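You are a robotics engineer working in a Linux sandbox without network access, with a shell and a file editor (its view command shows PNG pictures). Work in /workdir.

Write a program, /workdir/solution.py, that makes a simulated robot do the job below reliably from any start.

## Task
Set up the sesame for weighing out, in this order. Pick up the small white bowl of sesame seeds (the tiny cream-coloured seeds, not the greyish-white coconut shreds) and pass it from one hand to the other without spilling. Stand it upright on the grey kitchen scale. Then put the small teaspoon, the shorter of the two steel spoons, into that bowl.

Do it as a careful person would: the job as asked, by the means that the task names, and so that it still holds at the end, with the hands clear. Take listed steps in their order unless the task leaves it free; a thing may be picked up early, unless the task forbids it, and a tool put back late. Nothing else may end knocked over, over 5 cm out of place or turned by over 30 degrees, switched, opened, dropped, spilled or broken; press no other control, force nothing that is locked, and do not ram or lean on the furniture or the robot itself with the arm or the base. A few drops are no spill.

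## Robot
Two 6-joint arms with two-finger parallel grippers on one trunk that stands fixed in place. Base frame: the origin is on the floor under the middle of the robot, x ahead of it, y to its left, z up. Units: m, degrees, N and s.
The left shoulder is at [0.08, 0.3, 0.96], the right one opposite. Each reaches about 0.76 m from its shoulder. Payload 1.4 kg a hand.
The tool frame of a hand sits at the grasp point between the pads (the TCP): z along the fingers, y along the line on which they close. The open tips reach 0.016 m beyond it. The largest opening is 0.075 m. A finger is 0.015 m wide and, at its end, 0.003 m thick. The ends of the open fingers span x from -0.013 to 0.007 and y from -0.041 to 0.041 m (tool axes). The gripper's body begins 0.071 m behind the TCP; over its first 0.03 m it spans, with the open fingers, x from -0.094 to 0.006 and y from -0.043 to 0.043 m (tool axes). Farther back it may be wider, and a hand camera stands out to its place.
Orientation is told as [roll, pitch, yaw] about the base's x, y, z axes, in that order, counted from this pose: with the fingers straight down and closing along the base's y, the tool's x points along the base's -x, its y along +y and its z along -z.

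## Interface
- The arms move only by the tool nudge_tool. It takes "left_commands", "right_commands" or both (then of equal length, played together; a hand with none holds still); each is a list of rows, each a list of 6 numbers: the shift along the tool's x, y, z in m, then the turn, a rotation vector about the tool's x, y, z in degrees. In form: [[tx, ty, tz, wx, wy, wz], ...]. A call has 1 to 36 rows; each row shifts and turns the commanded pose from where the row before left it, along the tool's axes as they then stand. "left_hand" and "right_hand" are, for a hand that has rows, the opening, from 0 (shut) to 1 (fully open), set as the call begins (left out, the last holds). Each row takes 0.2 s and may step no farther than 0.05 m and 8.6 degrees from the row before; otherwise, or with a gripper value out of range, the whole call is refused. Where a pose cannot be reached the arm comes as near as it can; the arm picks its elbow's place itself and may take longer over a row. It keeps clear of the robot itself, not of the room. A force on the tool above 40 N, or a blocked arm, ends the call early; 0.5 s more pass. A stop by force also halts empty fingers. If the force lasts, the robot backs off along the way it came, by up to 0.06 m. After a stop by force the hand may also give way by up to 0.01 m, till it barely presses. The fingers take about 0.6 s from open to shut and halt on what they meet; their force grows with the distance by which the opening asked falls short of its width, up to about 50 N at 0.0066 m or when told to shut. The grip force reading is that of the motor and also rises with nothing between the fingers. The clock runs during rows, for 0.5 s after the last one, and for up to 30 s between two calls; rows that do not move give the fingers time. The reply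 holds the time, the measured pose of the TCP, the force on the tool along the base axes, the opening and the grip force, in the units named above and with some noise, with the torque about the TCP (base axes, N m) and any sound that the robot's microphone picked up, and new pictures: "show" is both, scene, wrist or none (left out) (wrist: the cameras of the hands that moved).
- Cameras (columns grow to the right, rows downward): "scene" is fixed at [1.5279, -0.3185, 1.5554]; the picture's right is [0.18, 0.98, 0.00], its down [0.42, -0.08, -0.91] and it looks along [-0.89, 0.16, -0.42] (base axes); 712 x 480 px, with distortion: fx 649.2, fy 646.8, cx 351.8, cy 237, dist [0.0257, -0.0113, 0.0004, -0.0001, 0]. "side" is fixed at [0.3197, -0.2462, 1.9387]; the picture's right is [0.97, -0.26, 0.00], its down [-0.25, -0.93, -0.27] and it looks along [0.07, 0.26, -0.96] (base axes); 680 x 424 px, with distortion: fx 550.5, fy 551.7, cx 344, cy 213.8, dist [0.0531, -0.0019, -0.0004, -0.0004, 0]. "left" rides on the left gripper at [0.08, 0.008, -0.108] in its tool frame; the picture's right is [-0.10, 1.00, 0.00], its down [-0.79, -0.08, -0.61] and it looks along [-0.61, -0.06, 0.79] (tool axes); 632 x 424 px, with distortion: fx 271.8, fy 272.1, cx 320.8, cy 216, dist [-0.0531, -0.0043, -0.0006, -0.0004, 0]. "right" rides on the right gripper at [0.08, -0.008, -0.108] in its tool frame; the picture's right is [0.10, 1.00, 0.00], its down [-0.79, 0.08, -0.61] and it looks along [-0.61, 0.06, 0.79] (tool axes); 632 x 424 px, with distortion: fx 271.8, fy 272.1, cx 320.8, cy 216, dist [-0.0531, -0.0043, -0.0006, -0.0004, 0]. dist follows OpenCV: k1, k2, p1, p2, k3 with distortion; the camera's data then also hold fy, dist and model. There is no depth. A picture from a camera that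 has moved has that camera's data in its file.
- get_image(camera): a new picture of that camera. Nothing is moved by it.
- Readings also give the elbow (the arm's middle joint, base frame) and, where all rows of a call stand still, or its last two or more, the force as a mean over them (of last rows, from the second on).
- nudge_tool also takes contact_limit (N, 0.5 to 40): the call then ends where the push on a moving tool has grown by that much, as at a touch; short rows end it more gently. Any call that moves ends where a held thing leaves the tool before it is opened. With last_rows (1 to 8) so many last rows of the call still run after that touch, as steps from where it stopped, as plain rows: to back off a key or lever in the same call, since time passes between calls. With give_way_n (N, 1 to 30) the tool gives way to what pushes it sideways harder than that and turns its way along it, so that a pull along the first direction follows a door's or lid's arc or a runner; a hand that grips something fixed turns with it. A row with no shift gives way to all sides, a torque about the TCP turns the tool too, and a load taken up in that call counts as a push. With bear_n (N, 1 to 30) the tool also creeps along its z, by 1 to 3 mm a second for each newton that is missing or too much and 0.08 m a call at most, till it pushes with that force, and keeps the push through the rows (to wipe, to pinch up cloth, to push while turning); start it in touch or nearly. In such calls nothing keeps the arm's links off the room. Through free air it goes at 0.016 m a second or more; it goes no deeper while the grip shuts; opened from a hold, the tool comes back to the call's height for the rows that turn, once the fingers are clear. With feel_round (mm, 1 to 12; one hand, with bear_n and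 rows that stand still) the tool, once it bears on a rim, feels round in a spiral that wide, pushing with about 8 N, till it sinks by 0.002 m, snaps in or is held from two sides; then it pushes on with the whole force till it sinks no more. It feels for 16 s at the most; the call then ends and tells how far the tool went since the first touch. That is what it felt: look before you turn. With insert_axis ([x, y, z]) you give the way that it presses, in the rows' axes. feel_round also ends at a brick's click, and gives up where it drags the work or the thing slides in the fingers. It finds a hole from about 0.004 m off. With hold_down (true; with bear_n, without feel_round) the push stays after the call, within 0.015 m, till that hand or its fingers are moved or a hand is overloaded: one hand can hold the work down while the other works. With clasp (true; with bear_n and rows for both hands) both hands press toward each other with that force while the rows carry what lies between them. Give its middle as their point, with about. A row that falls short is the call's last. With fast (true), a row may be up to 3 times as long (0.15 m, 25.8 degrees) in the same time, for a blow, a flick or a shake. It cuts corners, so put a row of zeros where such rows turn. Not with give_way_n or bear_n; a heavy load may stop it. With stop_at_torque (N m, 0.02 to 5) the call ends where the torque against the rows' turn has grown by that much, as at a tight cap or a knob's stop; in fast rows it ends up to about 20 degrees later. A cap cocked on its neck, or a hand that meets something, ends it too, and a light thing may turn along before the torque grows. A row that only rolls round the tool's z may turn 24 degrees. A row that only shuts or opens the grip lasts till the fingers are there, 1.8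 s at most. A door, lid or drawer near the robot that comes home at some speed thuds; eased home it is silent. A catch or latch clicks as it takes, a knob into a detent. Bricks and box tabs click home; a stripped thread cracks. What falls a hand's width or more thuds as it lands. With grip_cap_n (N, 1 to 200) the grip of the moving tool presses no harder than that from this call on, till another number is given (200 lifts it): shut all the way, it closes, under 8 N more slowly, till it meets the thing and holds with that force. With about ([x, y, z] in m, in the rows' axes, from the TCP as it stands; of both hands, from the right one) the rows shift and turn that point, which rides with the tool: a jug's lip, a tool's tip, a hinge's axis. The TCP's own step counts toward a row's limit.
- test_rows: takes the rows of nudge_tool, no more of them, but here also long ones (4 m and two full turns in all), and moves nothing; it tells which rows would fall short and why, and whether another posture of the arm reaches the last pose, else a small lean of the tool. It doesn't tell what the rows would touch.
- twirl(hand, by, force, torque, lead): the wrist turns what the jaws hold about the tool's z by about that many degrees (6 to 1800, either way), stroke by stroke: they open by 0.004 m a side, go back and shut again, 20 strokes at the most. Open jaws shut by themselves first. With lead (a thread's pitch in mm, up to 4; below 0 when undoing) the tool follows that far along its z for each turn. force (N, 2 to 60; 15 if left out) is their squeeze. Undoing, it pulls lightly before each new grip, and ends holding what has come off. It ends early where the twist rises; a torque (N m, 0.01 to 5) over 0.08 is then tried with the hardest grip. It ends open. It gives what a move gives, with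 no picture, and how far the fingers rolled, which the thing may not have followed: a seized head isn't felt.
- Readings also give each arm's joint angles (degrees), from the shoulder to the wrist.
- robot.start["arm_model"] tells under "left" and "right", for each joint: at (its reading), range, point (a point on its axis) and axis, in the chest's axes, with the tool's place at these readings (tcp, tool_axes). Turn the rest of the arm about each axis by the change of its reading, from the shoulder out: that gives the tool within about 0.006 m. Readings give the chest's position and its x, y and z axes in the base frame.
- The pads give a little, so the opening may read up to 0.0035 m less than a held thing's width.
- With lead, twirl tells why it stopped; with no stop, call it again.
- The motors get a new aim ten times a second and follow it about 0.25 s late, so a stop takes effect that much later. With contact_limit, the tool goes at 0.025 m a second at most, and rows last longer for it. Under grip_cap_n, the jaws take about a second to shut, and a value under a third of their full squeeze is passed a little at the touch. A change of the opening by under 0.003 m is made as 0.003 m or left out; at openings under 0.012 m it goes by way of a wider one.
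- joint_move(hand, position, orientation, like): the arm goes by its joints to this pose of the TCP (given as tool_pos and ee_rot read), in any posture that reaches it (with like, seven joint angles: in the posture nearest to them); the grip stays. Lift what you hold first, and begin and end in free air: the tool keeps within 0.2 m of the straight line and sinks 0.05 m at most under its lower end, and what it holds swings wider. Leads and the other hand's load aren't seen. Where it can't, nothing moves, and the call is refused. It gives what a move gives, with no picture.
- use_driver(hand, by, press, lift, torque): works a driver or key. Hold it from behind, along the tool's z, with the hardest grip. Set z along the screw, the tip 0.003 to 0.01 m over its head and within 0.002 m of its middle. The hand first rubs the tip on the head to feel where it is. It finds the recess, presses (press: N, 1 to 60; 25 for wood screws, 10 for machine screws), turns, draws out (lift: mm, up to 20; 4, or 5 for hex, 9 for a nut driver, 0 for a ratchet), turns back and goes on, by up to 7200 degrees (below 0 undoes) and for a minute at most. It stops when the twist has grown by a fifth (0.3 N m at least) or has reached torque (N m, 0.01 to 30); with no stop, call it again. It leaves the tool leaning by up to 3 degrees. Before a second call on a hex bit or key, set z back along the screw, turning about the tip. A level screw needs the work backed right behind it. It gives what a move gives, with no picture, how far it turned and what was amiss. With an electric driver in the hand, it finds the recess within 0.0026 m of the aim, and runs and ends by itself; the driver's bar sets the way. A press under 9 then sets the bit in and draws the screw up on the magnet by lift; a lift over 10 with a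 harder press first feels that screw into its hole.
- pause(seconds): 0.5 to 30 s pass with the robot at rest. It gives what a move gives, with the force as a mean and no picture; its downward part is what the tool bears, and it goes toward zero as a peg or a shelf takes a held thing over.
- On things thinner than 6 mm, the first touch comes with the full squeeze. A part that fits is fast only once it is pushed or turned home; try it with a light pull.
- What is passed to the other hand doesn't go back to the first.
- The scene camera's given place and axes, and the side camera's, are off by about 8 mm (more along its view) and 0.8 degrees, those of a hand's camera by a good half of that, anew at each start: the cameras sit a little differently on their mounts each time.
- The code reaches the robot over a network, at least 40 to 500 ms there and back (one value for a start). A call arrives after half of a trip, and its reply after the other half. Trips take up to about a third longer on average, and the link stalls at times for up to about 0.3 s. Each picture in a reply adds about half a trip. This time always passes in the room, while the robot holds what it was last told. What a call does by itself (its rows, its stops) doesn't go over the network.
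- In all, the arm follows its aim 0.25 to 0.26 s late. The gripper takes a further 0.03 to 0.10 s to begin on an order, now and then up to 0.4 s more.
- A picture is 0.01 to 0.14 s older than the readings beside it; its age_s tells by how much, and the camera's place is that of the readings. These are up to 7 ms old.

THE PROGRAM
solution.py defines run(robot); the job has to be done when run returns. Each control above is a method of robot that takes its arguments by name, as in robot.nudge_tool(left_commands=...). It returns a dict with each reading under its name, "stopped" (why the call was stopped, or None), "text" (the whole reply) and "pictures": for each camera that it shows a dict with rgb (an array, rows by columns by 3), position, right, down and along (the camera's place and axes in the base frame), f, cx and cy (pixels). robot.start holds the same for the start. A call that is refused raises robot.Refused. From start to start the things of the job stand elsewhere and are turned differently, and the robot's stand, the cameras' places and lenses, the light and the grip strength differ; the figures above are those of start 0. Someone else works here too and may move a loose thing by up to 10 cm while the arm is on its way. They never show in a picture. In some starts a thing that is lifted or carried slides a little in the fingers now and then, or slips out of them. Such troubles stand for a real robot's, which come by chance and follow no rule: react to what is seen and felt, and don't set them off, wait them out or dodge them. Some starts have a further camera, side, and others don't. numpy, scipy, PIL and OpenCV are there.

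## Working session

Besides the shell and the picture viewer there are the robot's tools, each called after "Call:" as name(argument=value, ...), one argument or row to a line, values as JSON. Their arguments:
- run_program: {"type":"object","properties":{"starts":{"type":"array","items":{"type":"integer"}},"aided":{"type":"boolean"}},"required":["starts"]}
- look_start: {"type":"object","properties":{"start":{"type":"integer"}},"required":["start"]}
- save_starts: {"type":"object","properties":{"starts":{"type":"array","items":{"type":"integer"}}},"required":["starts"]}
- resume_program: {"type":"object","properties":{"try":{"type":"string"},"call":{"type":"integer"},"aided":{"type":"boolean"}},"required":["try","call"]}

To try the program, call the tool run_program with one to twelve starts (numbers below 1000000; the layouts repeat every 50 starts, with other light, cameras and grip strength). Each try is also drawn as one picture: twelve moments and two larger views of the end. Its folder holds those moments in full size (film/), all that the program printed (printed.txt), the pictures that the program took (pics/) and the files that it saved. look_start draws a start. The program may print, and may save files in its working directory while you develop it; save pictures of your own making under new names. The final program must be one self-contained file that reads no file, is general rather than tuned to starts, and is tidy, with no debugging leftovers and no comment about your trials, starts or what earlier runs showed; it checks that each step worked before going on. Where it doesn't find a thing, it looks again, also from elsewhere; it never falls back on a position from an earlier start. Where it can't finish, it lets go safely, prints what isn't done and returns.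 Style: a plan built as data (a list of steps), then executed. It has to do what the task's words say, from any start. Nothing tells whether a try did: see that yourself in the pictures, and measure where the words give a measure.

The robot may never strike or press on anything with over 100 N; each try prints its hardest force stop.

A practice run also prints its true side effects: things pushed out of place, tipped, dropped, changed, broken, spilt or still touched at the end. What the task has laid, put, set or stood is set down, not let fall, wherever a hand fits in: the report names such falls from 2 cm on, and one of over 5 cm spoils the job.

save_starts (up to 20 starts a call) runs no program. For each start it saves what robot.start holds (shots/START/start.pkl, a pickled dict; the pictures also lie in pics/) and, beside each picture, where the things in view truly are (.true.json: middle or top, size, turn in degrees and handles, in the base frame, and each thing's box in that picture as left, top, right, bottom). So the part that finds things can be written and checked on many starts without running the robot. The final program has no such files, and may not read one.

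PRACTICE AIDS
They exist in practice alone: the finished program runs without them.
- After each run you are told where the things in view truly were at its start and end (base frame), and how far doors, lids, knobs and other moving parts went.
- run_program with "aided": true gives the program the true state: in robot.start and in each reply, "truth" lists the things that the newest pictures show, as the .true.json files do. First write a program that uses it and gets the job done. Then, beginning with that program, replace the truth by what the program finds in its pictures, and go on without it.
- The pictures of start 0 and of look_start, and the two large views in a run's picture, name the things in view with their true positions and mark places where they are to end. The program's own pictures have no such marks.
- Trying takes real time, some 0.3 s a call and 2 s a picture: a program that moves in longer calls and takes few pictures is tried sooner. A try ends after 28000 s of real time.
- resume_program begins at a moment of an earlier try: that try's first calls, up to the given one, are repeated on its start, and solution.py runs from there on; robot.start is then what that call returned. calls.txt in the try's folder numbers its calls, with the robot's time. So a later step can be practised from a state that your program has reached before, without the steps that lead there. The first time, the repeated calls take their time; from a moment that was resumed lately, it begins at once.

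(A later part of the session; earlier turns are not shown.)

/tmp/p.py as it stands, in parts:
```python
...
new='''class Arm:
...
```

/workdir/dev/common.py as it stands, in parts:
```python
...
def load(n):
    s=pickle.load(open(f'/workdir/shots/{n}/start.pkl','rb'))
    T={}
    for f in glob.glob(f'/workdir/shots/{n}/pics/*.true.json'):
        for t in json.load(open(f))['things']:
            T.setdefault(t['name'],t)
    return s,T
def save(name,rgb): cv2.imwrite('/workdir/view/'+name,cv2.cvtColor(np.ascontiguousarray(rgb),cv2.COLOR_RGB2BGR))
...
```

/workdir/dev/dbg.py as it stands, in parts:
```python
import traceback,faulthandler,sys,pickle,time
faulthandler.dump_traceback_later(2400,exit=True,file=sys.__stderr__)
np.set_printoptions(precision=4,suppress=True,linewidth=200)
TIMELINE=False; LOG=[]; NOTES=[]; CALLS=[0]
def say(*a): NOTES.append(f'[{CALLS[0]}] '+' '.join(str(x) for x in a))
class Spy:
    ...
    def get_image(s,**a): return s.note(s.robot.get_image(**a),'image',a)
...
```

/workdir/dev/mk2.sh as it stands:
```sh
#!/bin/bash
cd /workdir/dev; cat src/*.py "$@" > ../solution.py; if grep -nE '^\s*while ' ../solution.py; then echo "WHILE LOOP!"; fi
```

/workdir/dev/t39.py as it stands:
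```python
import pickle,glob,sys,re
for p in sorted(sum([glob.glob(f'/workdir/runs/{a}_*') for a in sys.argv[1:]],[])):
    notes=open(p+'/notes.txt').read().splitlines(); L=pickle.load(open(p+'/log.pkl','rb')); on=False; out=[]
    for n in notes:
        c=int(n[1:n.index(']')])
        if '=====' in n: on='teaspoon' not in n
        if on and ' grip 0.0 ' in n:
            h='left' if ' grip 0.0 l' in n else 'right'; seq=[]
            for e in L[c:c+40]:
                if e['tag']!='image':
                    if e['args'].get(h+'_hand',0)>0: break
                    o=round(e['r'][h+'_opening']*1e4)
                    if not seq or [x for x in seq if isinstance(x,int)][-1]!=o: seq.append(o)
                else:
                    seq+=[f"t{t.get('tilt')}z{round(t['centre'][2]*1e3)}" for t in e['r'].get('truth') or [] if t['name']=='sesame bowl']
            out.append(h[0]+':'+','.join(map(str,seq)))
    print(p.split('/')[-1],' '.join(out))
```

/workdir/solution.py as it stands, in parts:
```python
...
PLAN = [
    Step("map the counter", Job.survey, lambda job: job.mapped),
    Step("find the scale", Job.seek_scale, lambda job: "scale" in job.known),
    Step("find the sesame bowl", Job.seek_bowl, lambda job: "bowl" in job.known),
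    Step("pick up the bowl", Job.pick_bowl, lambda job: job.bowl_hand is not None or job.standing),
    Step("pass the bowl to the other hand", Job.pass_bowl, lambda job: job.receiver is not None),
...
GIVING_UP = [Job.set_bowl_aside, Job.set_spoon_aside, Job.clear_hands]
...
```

View /workdir/view/ends030.png

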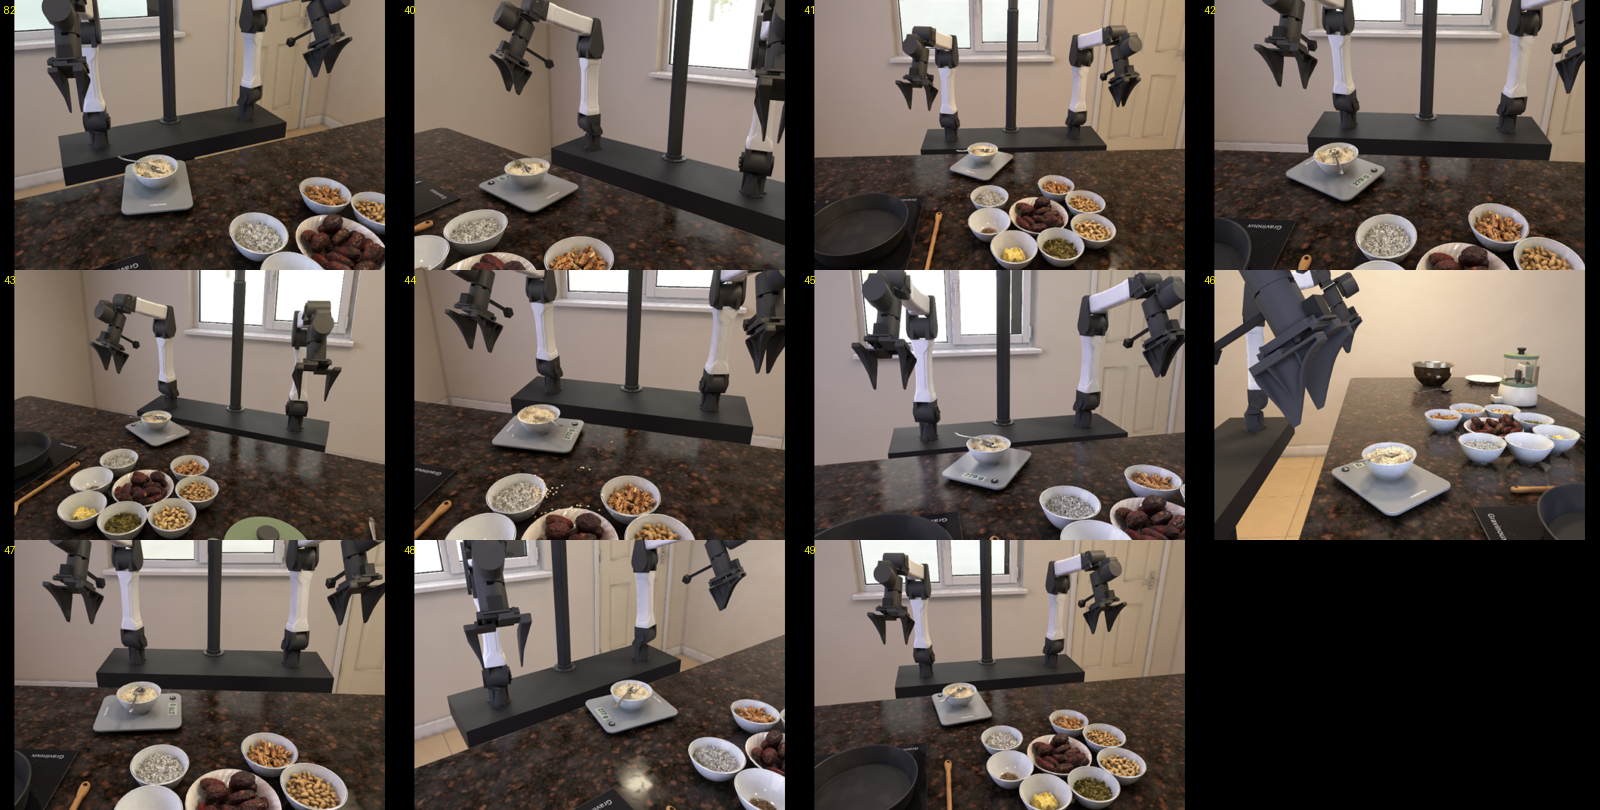

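View /workdir/view/s44.png

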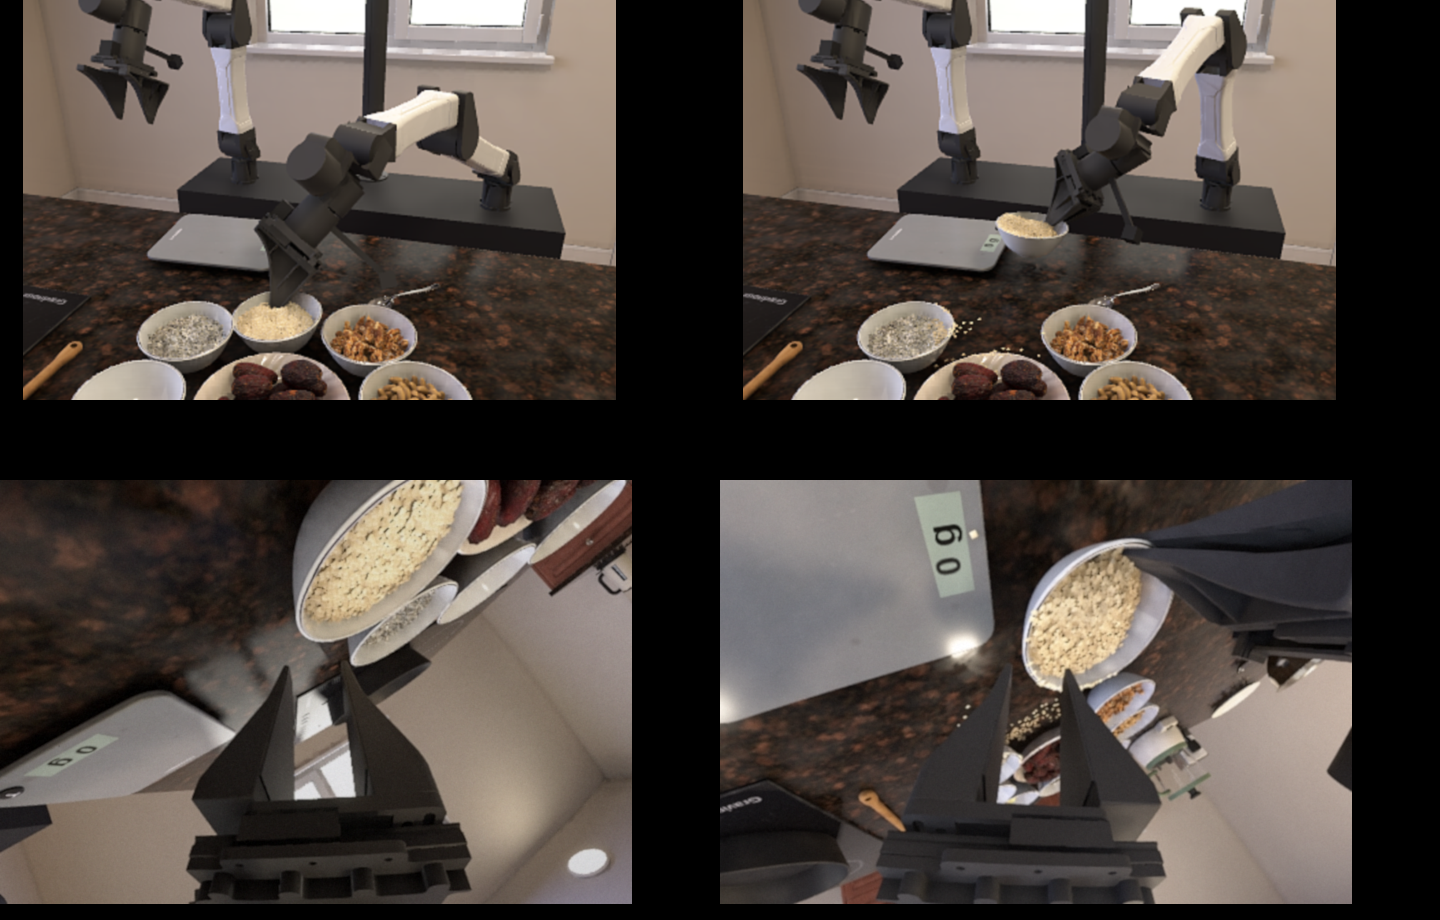

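```bash
cd /workdir; python dev/t39.py 029 026 027 2>/dev/null | cut -c1-260; sed -e 's/^TIMELINE=False/TIMELINE=True/' -e 's/dump_traceback_later(2400/dump_traceback_later(900/' dev/dbg.py > dev/dbg_tl.py; cat >> dev/dbg_tl.py <<'E'
PLAN[:]=PLAN[:5]; GIVING_UP[:]=[]
E
dev/mk2.sh dbg_tl.py
```

```text
(no output)
```

Call:
run_program(
  starts=[44],
  aided=true,
)

```text
start 44: the program ran to its end; ended at 160 s after 68 calls; force stops 0; side effects: sesame bowl is still touched; picture: runs/031_start44/film.png
truly, at the start (base frame, m): sesame bowl middle [0.687, 0.014, 0.925], turned -90.0 degrees; kitchen scale middle [0.464, -0.168, 0.909], turned -176.0 degrees; teaspoon middle [0.542, 0.157, 0.907], turned -42.0 degrees; kitchen scale tare button middle [0.403, -0.086, 0.919], slid to -0.0 (shut 0.0, open 0.002); walnut piece middle [0.654, 0.136, 0.93], turned -79.0 degrees; walnut piece middle [0.674, 0.154, 0.929], turned -87.0 degrees; walnut half middle [0.67, 0.136, 0.922], turned 44.0 degrees; walnut piece middle [0.682, 0.169, 0.932], turned -64.0 degrees; right island unit drawer middle [0.602, -0.55, 0.779], slid to 0.0 (shut 0.0, open 0.475); walnut half middle [0.664, 0.119, 0.93], turned -99.0 degrees; walnut piece middle [0.682, 0.145, 0.918], turned 143.0 degrees; walnut half middle [0.677, 0.133, 0.933], turned -91.0 degrees; walnut half middle [0.681, 0.133, 0.911], turned -97.0 degrees; hob power key middle [0.684, -0.46, 0.906], slid to -0.0 (shut 0.0, open 0.002); walnut piece middle [0.692, 0.166, 0.925], turned -88.0 degrees; walnut piece middle [0.693, 0.156, 0.927], turned -65.0 degrees
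truly, at the end (base frame, m): sesame bowl middle [0.491, 0.006, 0.962], turned -135.0 degrees; kitchen scale middle [0.534, -0.196, 0.909], turned -175.0 degrees; teaspoon middle [0.542, 0.157, 0.907], turned -42.0 degrees; kitchen scale tare button middle [0.472, -0.115, 0.919], slid to -0.0 (shut 0.0, open 0.002); walnut piece middle [0.672, 0.099, 0.927], turned -66.0 degrees; walnut half middle [0.664, 0.119, 0.93], turned -99.0 degrees; walnut piece middle [0.682, 0.094, 0.926], turned -89.0 degrees; walnut piece middle [0.654, 0.136, 0.93], turned -79.0 degrees; walnut piece middle [0.692, 0.094, 0.929], turned -79.0 degrees; walnut half middle [0.687, 0.11, 0.932], turned -99.0 degrees; walnut piece middle [0.705, 0.09, 0.935], turned -109.0 degrees; walnut half middle [0.67, 0.136, 0.922], turned 44.0 degrees; walnut half middle [0.677, 0.133, 0.933], turned -91.0 degrees; walnut piece middle [0.707, 0.1, 0.935], turned -76.0 degrees; walnut half middle [0.681, 0.133, 0.911], turned -97.0 degrees; walnut half middle [0.696, 0.121, 0.923], turned -173.0 degrees
truly, parts that move: kitchen scale tare button slides from 0 (shut) to 2 (open) mm: -0 at the start, -0 to -0 on the way, -0 at the end; right island unit drawer slides from 0 (shut) to 475 (open) mm: 0 at the start, 0 to 0 on the way, 0 at the end; hob power key slides from 0 (shut) to 2 (open) mm: -0 at the start, -0 to -0 on the way, -0 at the end; hob minus key slides from 0 (shut) to 2 (open) mm: -0 at the start, -0 to -0 on the way, -0 at the end; hob plus key slides from 0 (shut) to 2 (open) mm: -0 at the start, -0 to -0 on the way, -0 at the end; hob one zone key slides from 0 (shut) to 2 (open) mm: -0 at the start, -0 to -0 on the way, -0 at the end
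Done: the sesame bowl stands on the scale with the teaspoon in it.
```

```bash
cd /workdir; cp dev/clean_v1.py solution.py; cmp solution.py runs/030_start44/solution.py && echo "solution.py = the file of run 030"; sed -n '/pick up the bowl/,$p' runs/031_start44/notes.txt | cut -c1-210
```

```text
solution.py = the file of run 030
[38] ===== pick up the bowl t 74.5
[39] travel l p=[ 0.6087 -0.0103  0.9843] q=[ 28  53  39  44  73 -55] F=[-3.4, 1.7, 0.0] o=0.0275
[41] look left True drift [ 0.8  3.7 -2.5] [0.4 0.2 0.1] bowl=[0.687, 0.014, 0.925],y-90.0,t0,z[0.9, 0.949] scale=[0.464, -0.168, 0.909],y-176.0,t0,z[0.9, 0.918] teaspoon=[0.542, 0.157, 0.907],y-42.0,t0,z[0.9, 
[41] see_bowl True 0.86 [0.6778 0.0044 0.9485] tilt [0. 0.]
[42] glide l p=[ 0.6326 -0.0075  0.9348] q=[ 27  60  36  39  72 -56] F=[-7.2, 2.6, -0.9] o=0.0275 err=[ 0.5  1.  -4.1] [-0.1  0.1  0.1]
[46] settle l p=[ 0.6338 -0.006   0.9306] q=[ 27  59  38  38  72 -56] F=[-11.3, 6.2, -2.1] o=0.0275 err=[-0.7 -0.5  0.1] [-0.1  0.1 -0.1]
[47]    truth bowl=[0.688, 0.012, 0.926],y-95.0,t3,z[0.898, 0.953] scale=[
[47] grip 0.0 l p=[ 0.6337 -0.0055  0.9322] q=[ 27  59  37  39  72 -56] F=[-2.9, 0.6, 1.4] o=0.0054
[48]    truth bowl=[0.669, 0.01, 0.956],y-94.0,t6,z[0.925, 0.988] scale=[0
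[49]    truth bowl=[0.669, 0.01, 0.96],y-94.0,t6,z[0.928, 0.992] scale=[0.
[50]    truth bowl=[0.669, 0.009, 0.962],y-94.0,t7,z[0.93, 0.993] scale=[0
[51]    truth bowl=[0.67, 0.008, 0.969],y-95.0,t7,z[0.937, 1.001] scale=[0
[51] settle l p=[ 0.6138 -0.0103  0.9725] q=[ 29  44  61  22  74 -56] F=[-1.7, 0.9, -4.4] o=0.0056 err=[-0.8  0.2 -1.8] [0.2 0.3 0.1]
[52]       took 86.1
[52] ===== pass the bowl to the other hand t 121.3
[53]    truth bowl=[0.492, 0.005, 0.964],y-134.0,t7,z[0.933, 0.996] scale=
[54]    truth bowl=[0.49, 0.003, 0.966],y-134.0,t7,z[0.935, 0.998] scale=[
[54] settle l p=[0.4381 0.0205 0.9682] q=[ 26  17 100  31  44 -92] F=[4.0, -1.4, -2.4] o=0.0054 err=[ 0.5 -0.3  2.5] [-0.2 -0.3  0.2]
[55]    truth bowl=[0.491, 0.007, 0.963],y-134.0,t2,z[0.935, 0.99] scale=[
[56]    truth bowl=[0.49, 0.007, 0.963],y-134.0,t3,z[0.935, 0.991] scale=[
[56] settle l p=[0.4375 0.0224 0.9694] q=[ 27  21  89  45  49 -93] F=[-4.6, 1.7, -3.7] o=0.0054 err=[ 1.1 -2.1  1.3] [-0.4 -0.2 -0. ]
[57]    truth bowl=[0.491, 0.006, 0.963],y-135.0,t3,z[0.935, 0.991] scale=
[57] travel r p=[ 0.4734 -0.0713  1.0227] q=[20 33 57 65 71 28] F=[-2.5, -1.1, -1.1] o=0.0282
[59] look right True drift [ 1.6 -2.  -0.1] [-0.2  0.1 -0.2] bowl=[0.491, 0.006, 0.963],y-135.0,t3,z[0.936, 0.991] scale=[0.464, -0.168, 0.909],y-176.0,t0,z[0.9, 0.918] teaspoon=[0.542, 0.157, 0.907],y-42.0,t0,
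[60] see_bowl True 1.0 [ 0.481  -0.      0.9876] tilt [-1.1 -2.7]
[61]    truth bowl=[0.491, 0.006, 0.964],y-135.0,t3,z[0.936, 0.991] scale=
[61] glide r p=[ 0.4733 -0.0463  0.9693] q=[23 31 73 48 70 30] F=[0.6, -0.5, 2.3] o=0.0282 err=[ 0.   1.1 -1.8] [0.1 0.1 0.1]
[62]    truth bowl=[0.491, 0.006, 0.964],y-135.0,t3,z[0.936, 0.991] scale=
[62] settle r p=[ 0.4733 -0.046   0.9668] q=[23 31 73 48 70 30] F=[-2.1, -1.5, 1.4] o=0.0282 err=[-0.1  0.8  0.7] [ 0.2 -0.2  0.1]
[63]    truth bowl=[0.49, 0.006, 0.963],y-135.0,t3,z[0.935, 0.991] scale=[
[63] grip 0.0 r p=[ 0.4742 -0.0458  0.9663] q=[23 31 73 48 70 29] F=[-0.3, -0.4, 0.2] o=0.0058
[64]    truth bowl=[0.491, 0.006, 0.963],y-135.0,t3,z[0.935, 0.991] scale=
[65]    truth bowl=[0.491, 0.006, 0.963],y-135.0,t2,z[0.936, 0.99] scale=[
[66]    truth bowl=[0.491, 0.006, 0.962],y-135.0,t2,z[0.935, 0.989] scale=
[66] grip 0.028 l p=[0.4388 0.0219 0.9718] q=[ 27  21  89  45  49 -93] F=[-0.8, 0.3, -0.2] o=0.0285
[67]    truth bowl=[0.491, 0.006, 0.962],y-135.0,t2,z[0.935, 0.989] scale=
[67] glide l p=[0.4265 0.0246 1.0223] q=[ 28  18  81  55  49 -93] F=[0.6, 0.5, -2.9] o=0.0285 err=[-0.9  1.2  0.7] [-0.   0.   0.1]
[68]       took 125.5
```

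View /workdir/runs/031_start44/film.png

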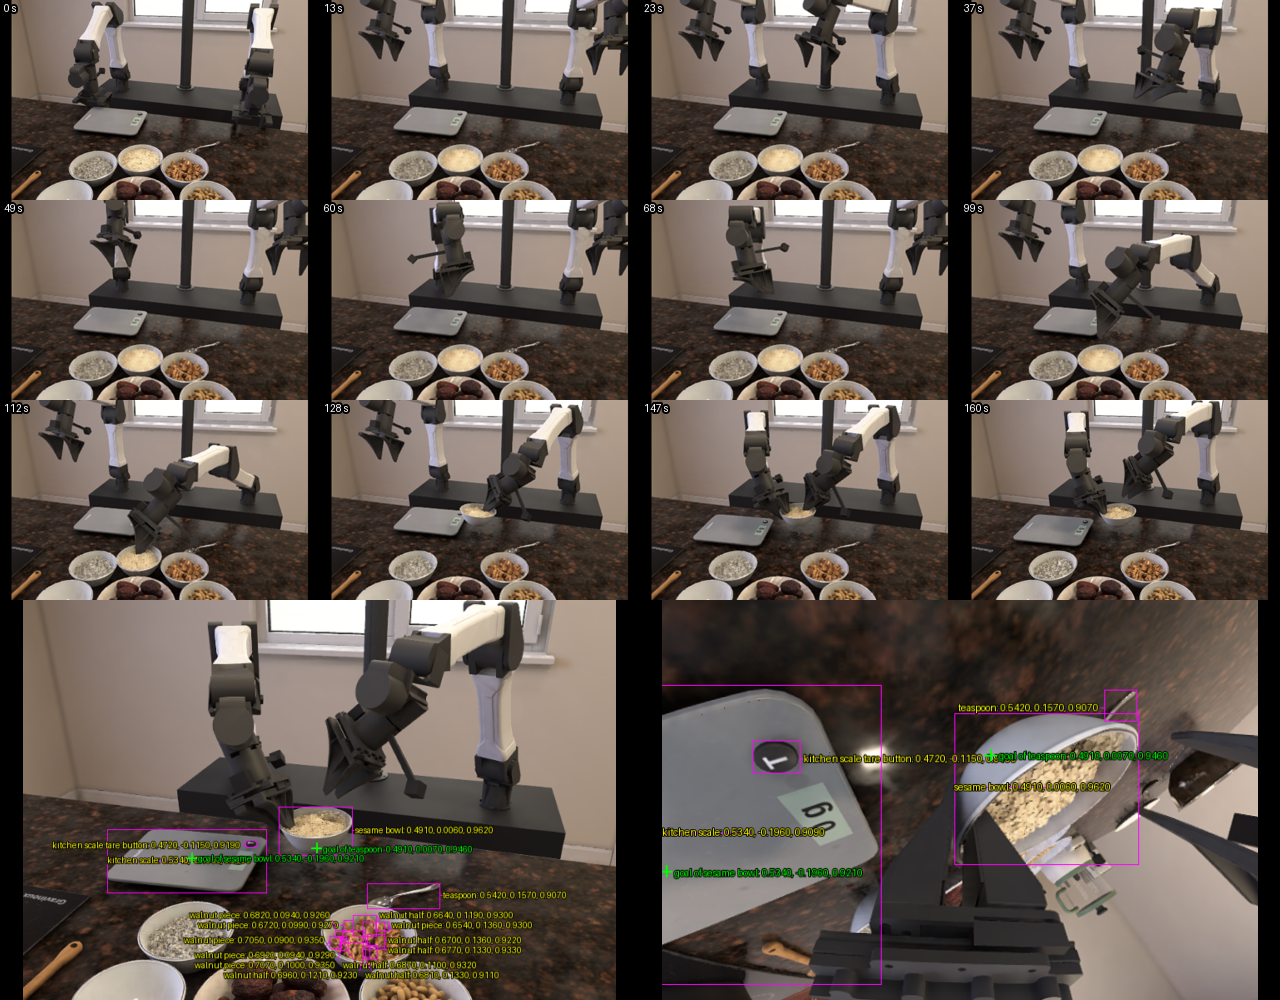

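```bash
cd /workdir; cat > solution.py <<'E'
def run(robot):
    for key in ("left_tool_pos", "left_ee_rot", "left_opening"):
        print(key, robot.start[key])
    for camera in ("scene", "left"):
        reply = robot.get_image(camera=camera)
        print([{k: t.get(k) for k in ("centre", "yaw", "tilt", "foot_top_z")} for t in reply.get("truth", []) if t["name"] == "sesame bowl"])
E
python - <<'E'
import pickle
L=pickle.load(open('/workdir/runs/031_start44/log.pkl','rb'))
for i in (47,52): print(i,[L[i]['r'][k] for k in ("left_tool_pos","left_ee_rot","left_opening")])
E
```

```text
47 [[0.6427, -0.0053, 0.9414], [36.6, -35.2, -101.2], 0.0054]
52 [[0.622, -0.0101, 0.9831], [46.8, -36.1, -107.3], 0.0054]
```

Call:
resume_program(
  try="030_start44",
  call=52,
  aided=true,
)

```text
start 44: the program ran to its end; ended at 123 s after 2 calls; force stops 0; side effects: spilled 5 ml or g; sesame bowl is still touched; something was spilt; picture: runs/032_start44/film.png
truly, at the start (base frame, m): sesame bowl middle [0.687, 0.014, 0.925], turned -90.0 degrees; kitchen scale middle [0.464, -0.168, 0.909], turned -176.0 degrees; teaspoon middle [0.542, 0.157, 0.907], turned -42.0 degrees; kitchen scale tare button middle [0.403, -0.086, 0.919], slid to -0.0 (shut 0.0, open 0.002); walnut piece middle [0.654, 0.136, 0.93], turned -79.0 degrees; walnut piece middle [0.674, 0.154, 0.929], turned -87.0 degrees; walnut half middle [0.67, 0.136, 0.922], turned 44.0 degrees; walnut piece middle [0.682, 0.169, 0.932], turned -64.0 degrees; right island unit drawer middle [0.602, -0.55, 0.779], slid to 0.0 (shut 0.0, open 0.475); walnut half middle [0.664, 0.119, 0.93], turned -99.0 degrees; walnut piece middle [0.682, 0.145, 0.918], turned 143.0 degrees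; walnut half middle [0.677, 0.133, 0.933], turned -91.0 degrees; walnut half middle [0.681, 0.133, 0.911], turned -97.0 degrees; hob power key middle [0.684, -0.46, 0.906], slid to -0.0 (shut 0.0, open 0.002); walnut piece middle [0.692, 0.166, 0.925], turned -88.0 degrees; walnut piece middle [0.693, 0.156, 0.927], turned -65.0 degrees
truly, at the end (base frame, m): sesame bowl middle [0.675, 0.006, 0.956], turned -99.0 degrees; kitchen scale middle [0.464, -0.168, 0.909], turned -176.0 degrees; teaspoon middle [0.542, 0.157, 0.907], turned -42.0 degrees; walnut piece middle [0.682, 0.093, 0.926], turned -89.0 degrees; walnut piece middle [0.672, 0.099, 0.927], turned -66.0 degrees; walnut piece middle [0.692, 0.094, 0.929], turned -79.0 degrees; walnut piece middle [0.704, 0.09, 0.935], turned -110.0 degrees; walnut half middle [0.687, 0.11, 0.932], turned -99.0 degrees; walnut half middle [0.664, 0.119, 0.93], turned -99.0 degrees; walnut piece middle [0.707, 0.1, 0.935], turned -76.0 degrees; walnut piece middle [0.722, 0.097, 0.937], turned -81.0 degrees; walnut piece middle [0.654, 0.136, 0.93], turned -79.0 degrees; walnut half middle [0.696, 0.121, 0.923], turned -173.0 degrees; walnut half middle [0.677, 0.133, 0.933], turned -91.0 degrees; coconut bowl middle [0.745, -0.088, 0.925], turned -87.0 degrees; walnut half middle [0.67, 0.136, 0.922], turned 44.0 degrees
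truly, parts that move: kitchen scale tare button slides from 0 (shut) to 2 (open) mm: -0 at the start, -0 to -0 on the way, -0 at the end; right island unit drawer slides from 0 (shut) to 475 (open) mm: 0 at the start, 0 to 0 on the way, 0 at the end; hob power key slides from 0 (shut) to 2 (open) mm: -0 at the start, -0 to -0 on the way, -0 at the end; hob minus key slides from 0 (shut) to 2 (open) mm: -0 at the start, -0 to -0 on the way, -0 at the end; hob plus key slides from 0 (shut) to 2 (open) mm: -0 at the start, -0 to -0 on the way, -0 at the end; hob one zone key slides from 0 (shut) to 2 (open) mm: -0 at the start, -0 to -0 on the way, -0 at the end
left_tool_pos [0.6207, -0.0101, 0.9775]
left_ee_rot [45.9, -36.0, -106.5]
left_opening 0.0043
[{'centre': [0.675, 0.007, 0.956], 'yaw': -99.0, 'tilt': 9, 'foot_top_z': [0.92, 0.992]}]
[{'centre': [0.675, 0.006, 0.956], 'yaw': -99.0, 'tilt': 9, 'foot_top_z': [0.92, 0.992]}]
```

```bash
cd /workdir; cp dev/clean_v1.py solution.py; cmp solution.py runs/030_start44/solution.py && echo "clean file restored"; ls runs | tail -2; ls runs/032*/pics
```

```text
clean file restored
031_start44
032_start44
070_scene.json
070_scene.png
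071_left.json
071_left.png
```

```bash
cd /workdir; ls runs/031_start44/pics | grep png | tr '\n' ' '; python - <<'E'
from PIL import Image
import pickle
L=pickle.load(open('runs/031_start44/log.pkl','rb'))
good=Image.fromarray(L[51]['r']['pictures']['left']['rgb'])
bad=Image.open('runs/032_start44/pics/071_left.png').convert('RGB')
scene=Image.open('runs/032_start44/pics/070_scene.png').convert('RGB')
sheet=Image.new('RGB',(1280,430+scene.size[1]))
sheet.paste(good,(0,0)); sheet.paste(bad,(640,0)); sheet.paste(scene,(0,430)); sheet.save('view/s44b.png')
E
```

```text
000_left.png 000_right.png 000_scene.png 000_side.png 009_left.png 013_left.png 017_left.png 021_left.png 026_left.png 031_right.png 035_right.png 039_right.png 043_right.png 048_right.png 054_left.png 061_left.png 063_left.png 064_left.png 066_left.png 067_left.png 069_left.png 071_left.png 072_left.png 073_left.png 074_right.png 077_right.png 079_right.png 081_right.png 082_right.png 083_right.png 084_left.png 085_left.png 087_left.png 
```

View /workdir/view/s44b.png

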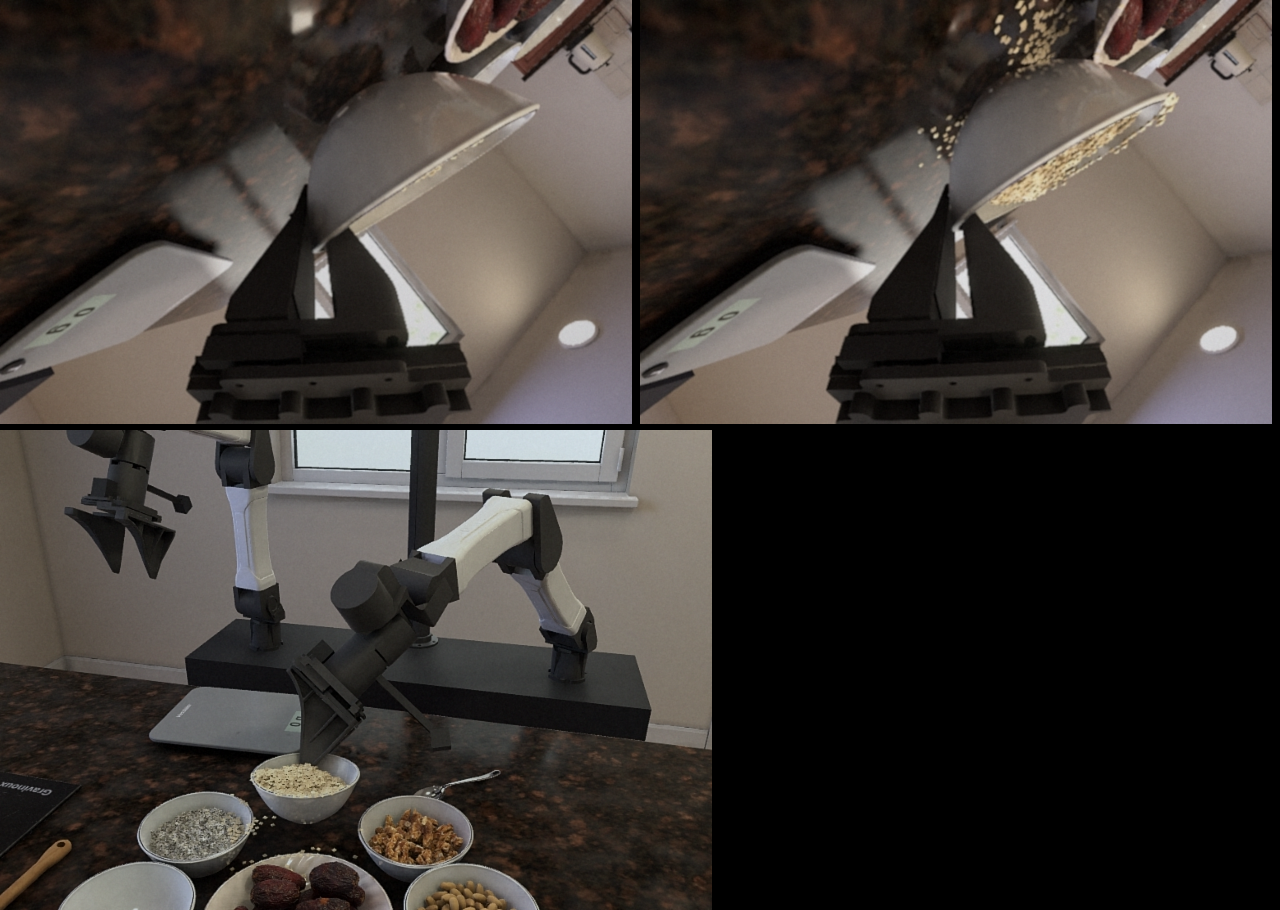

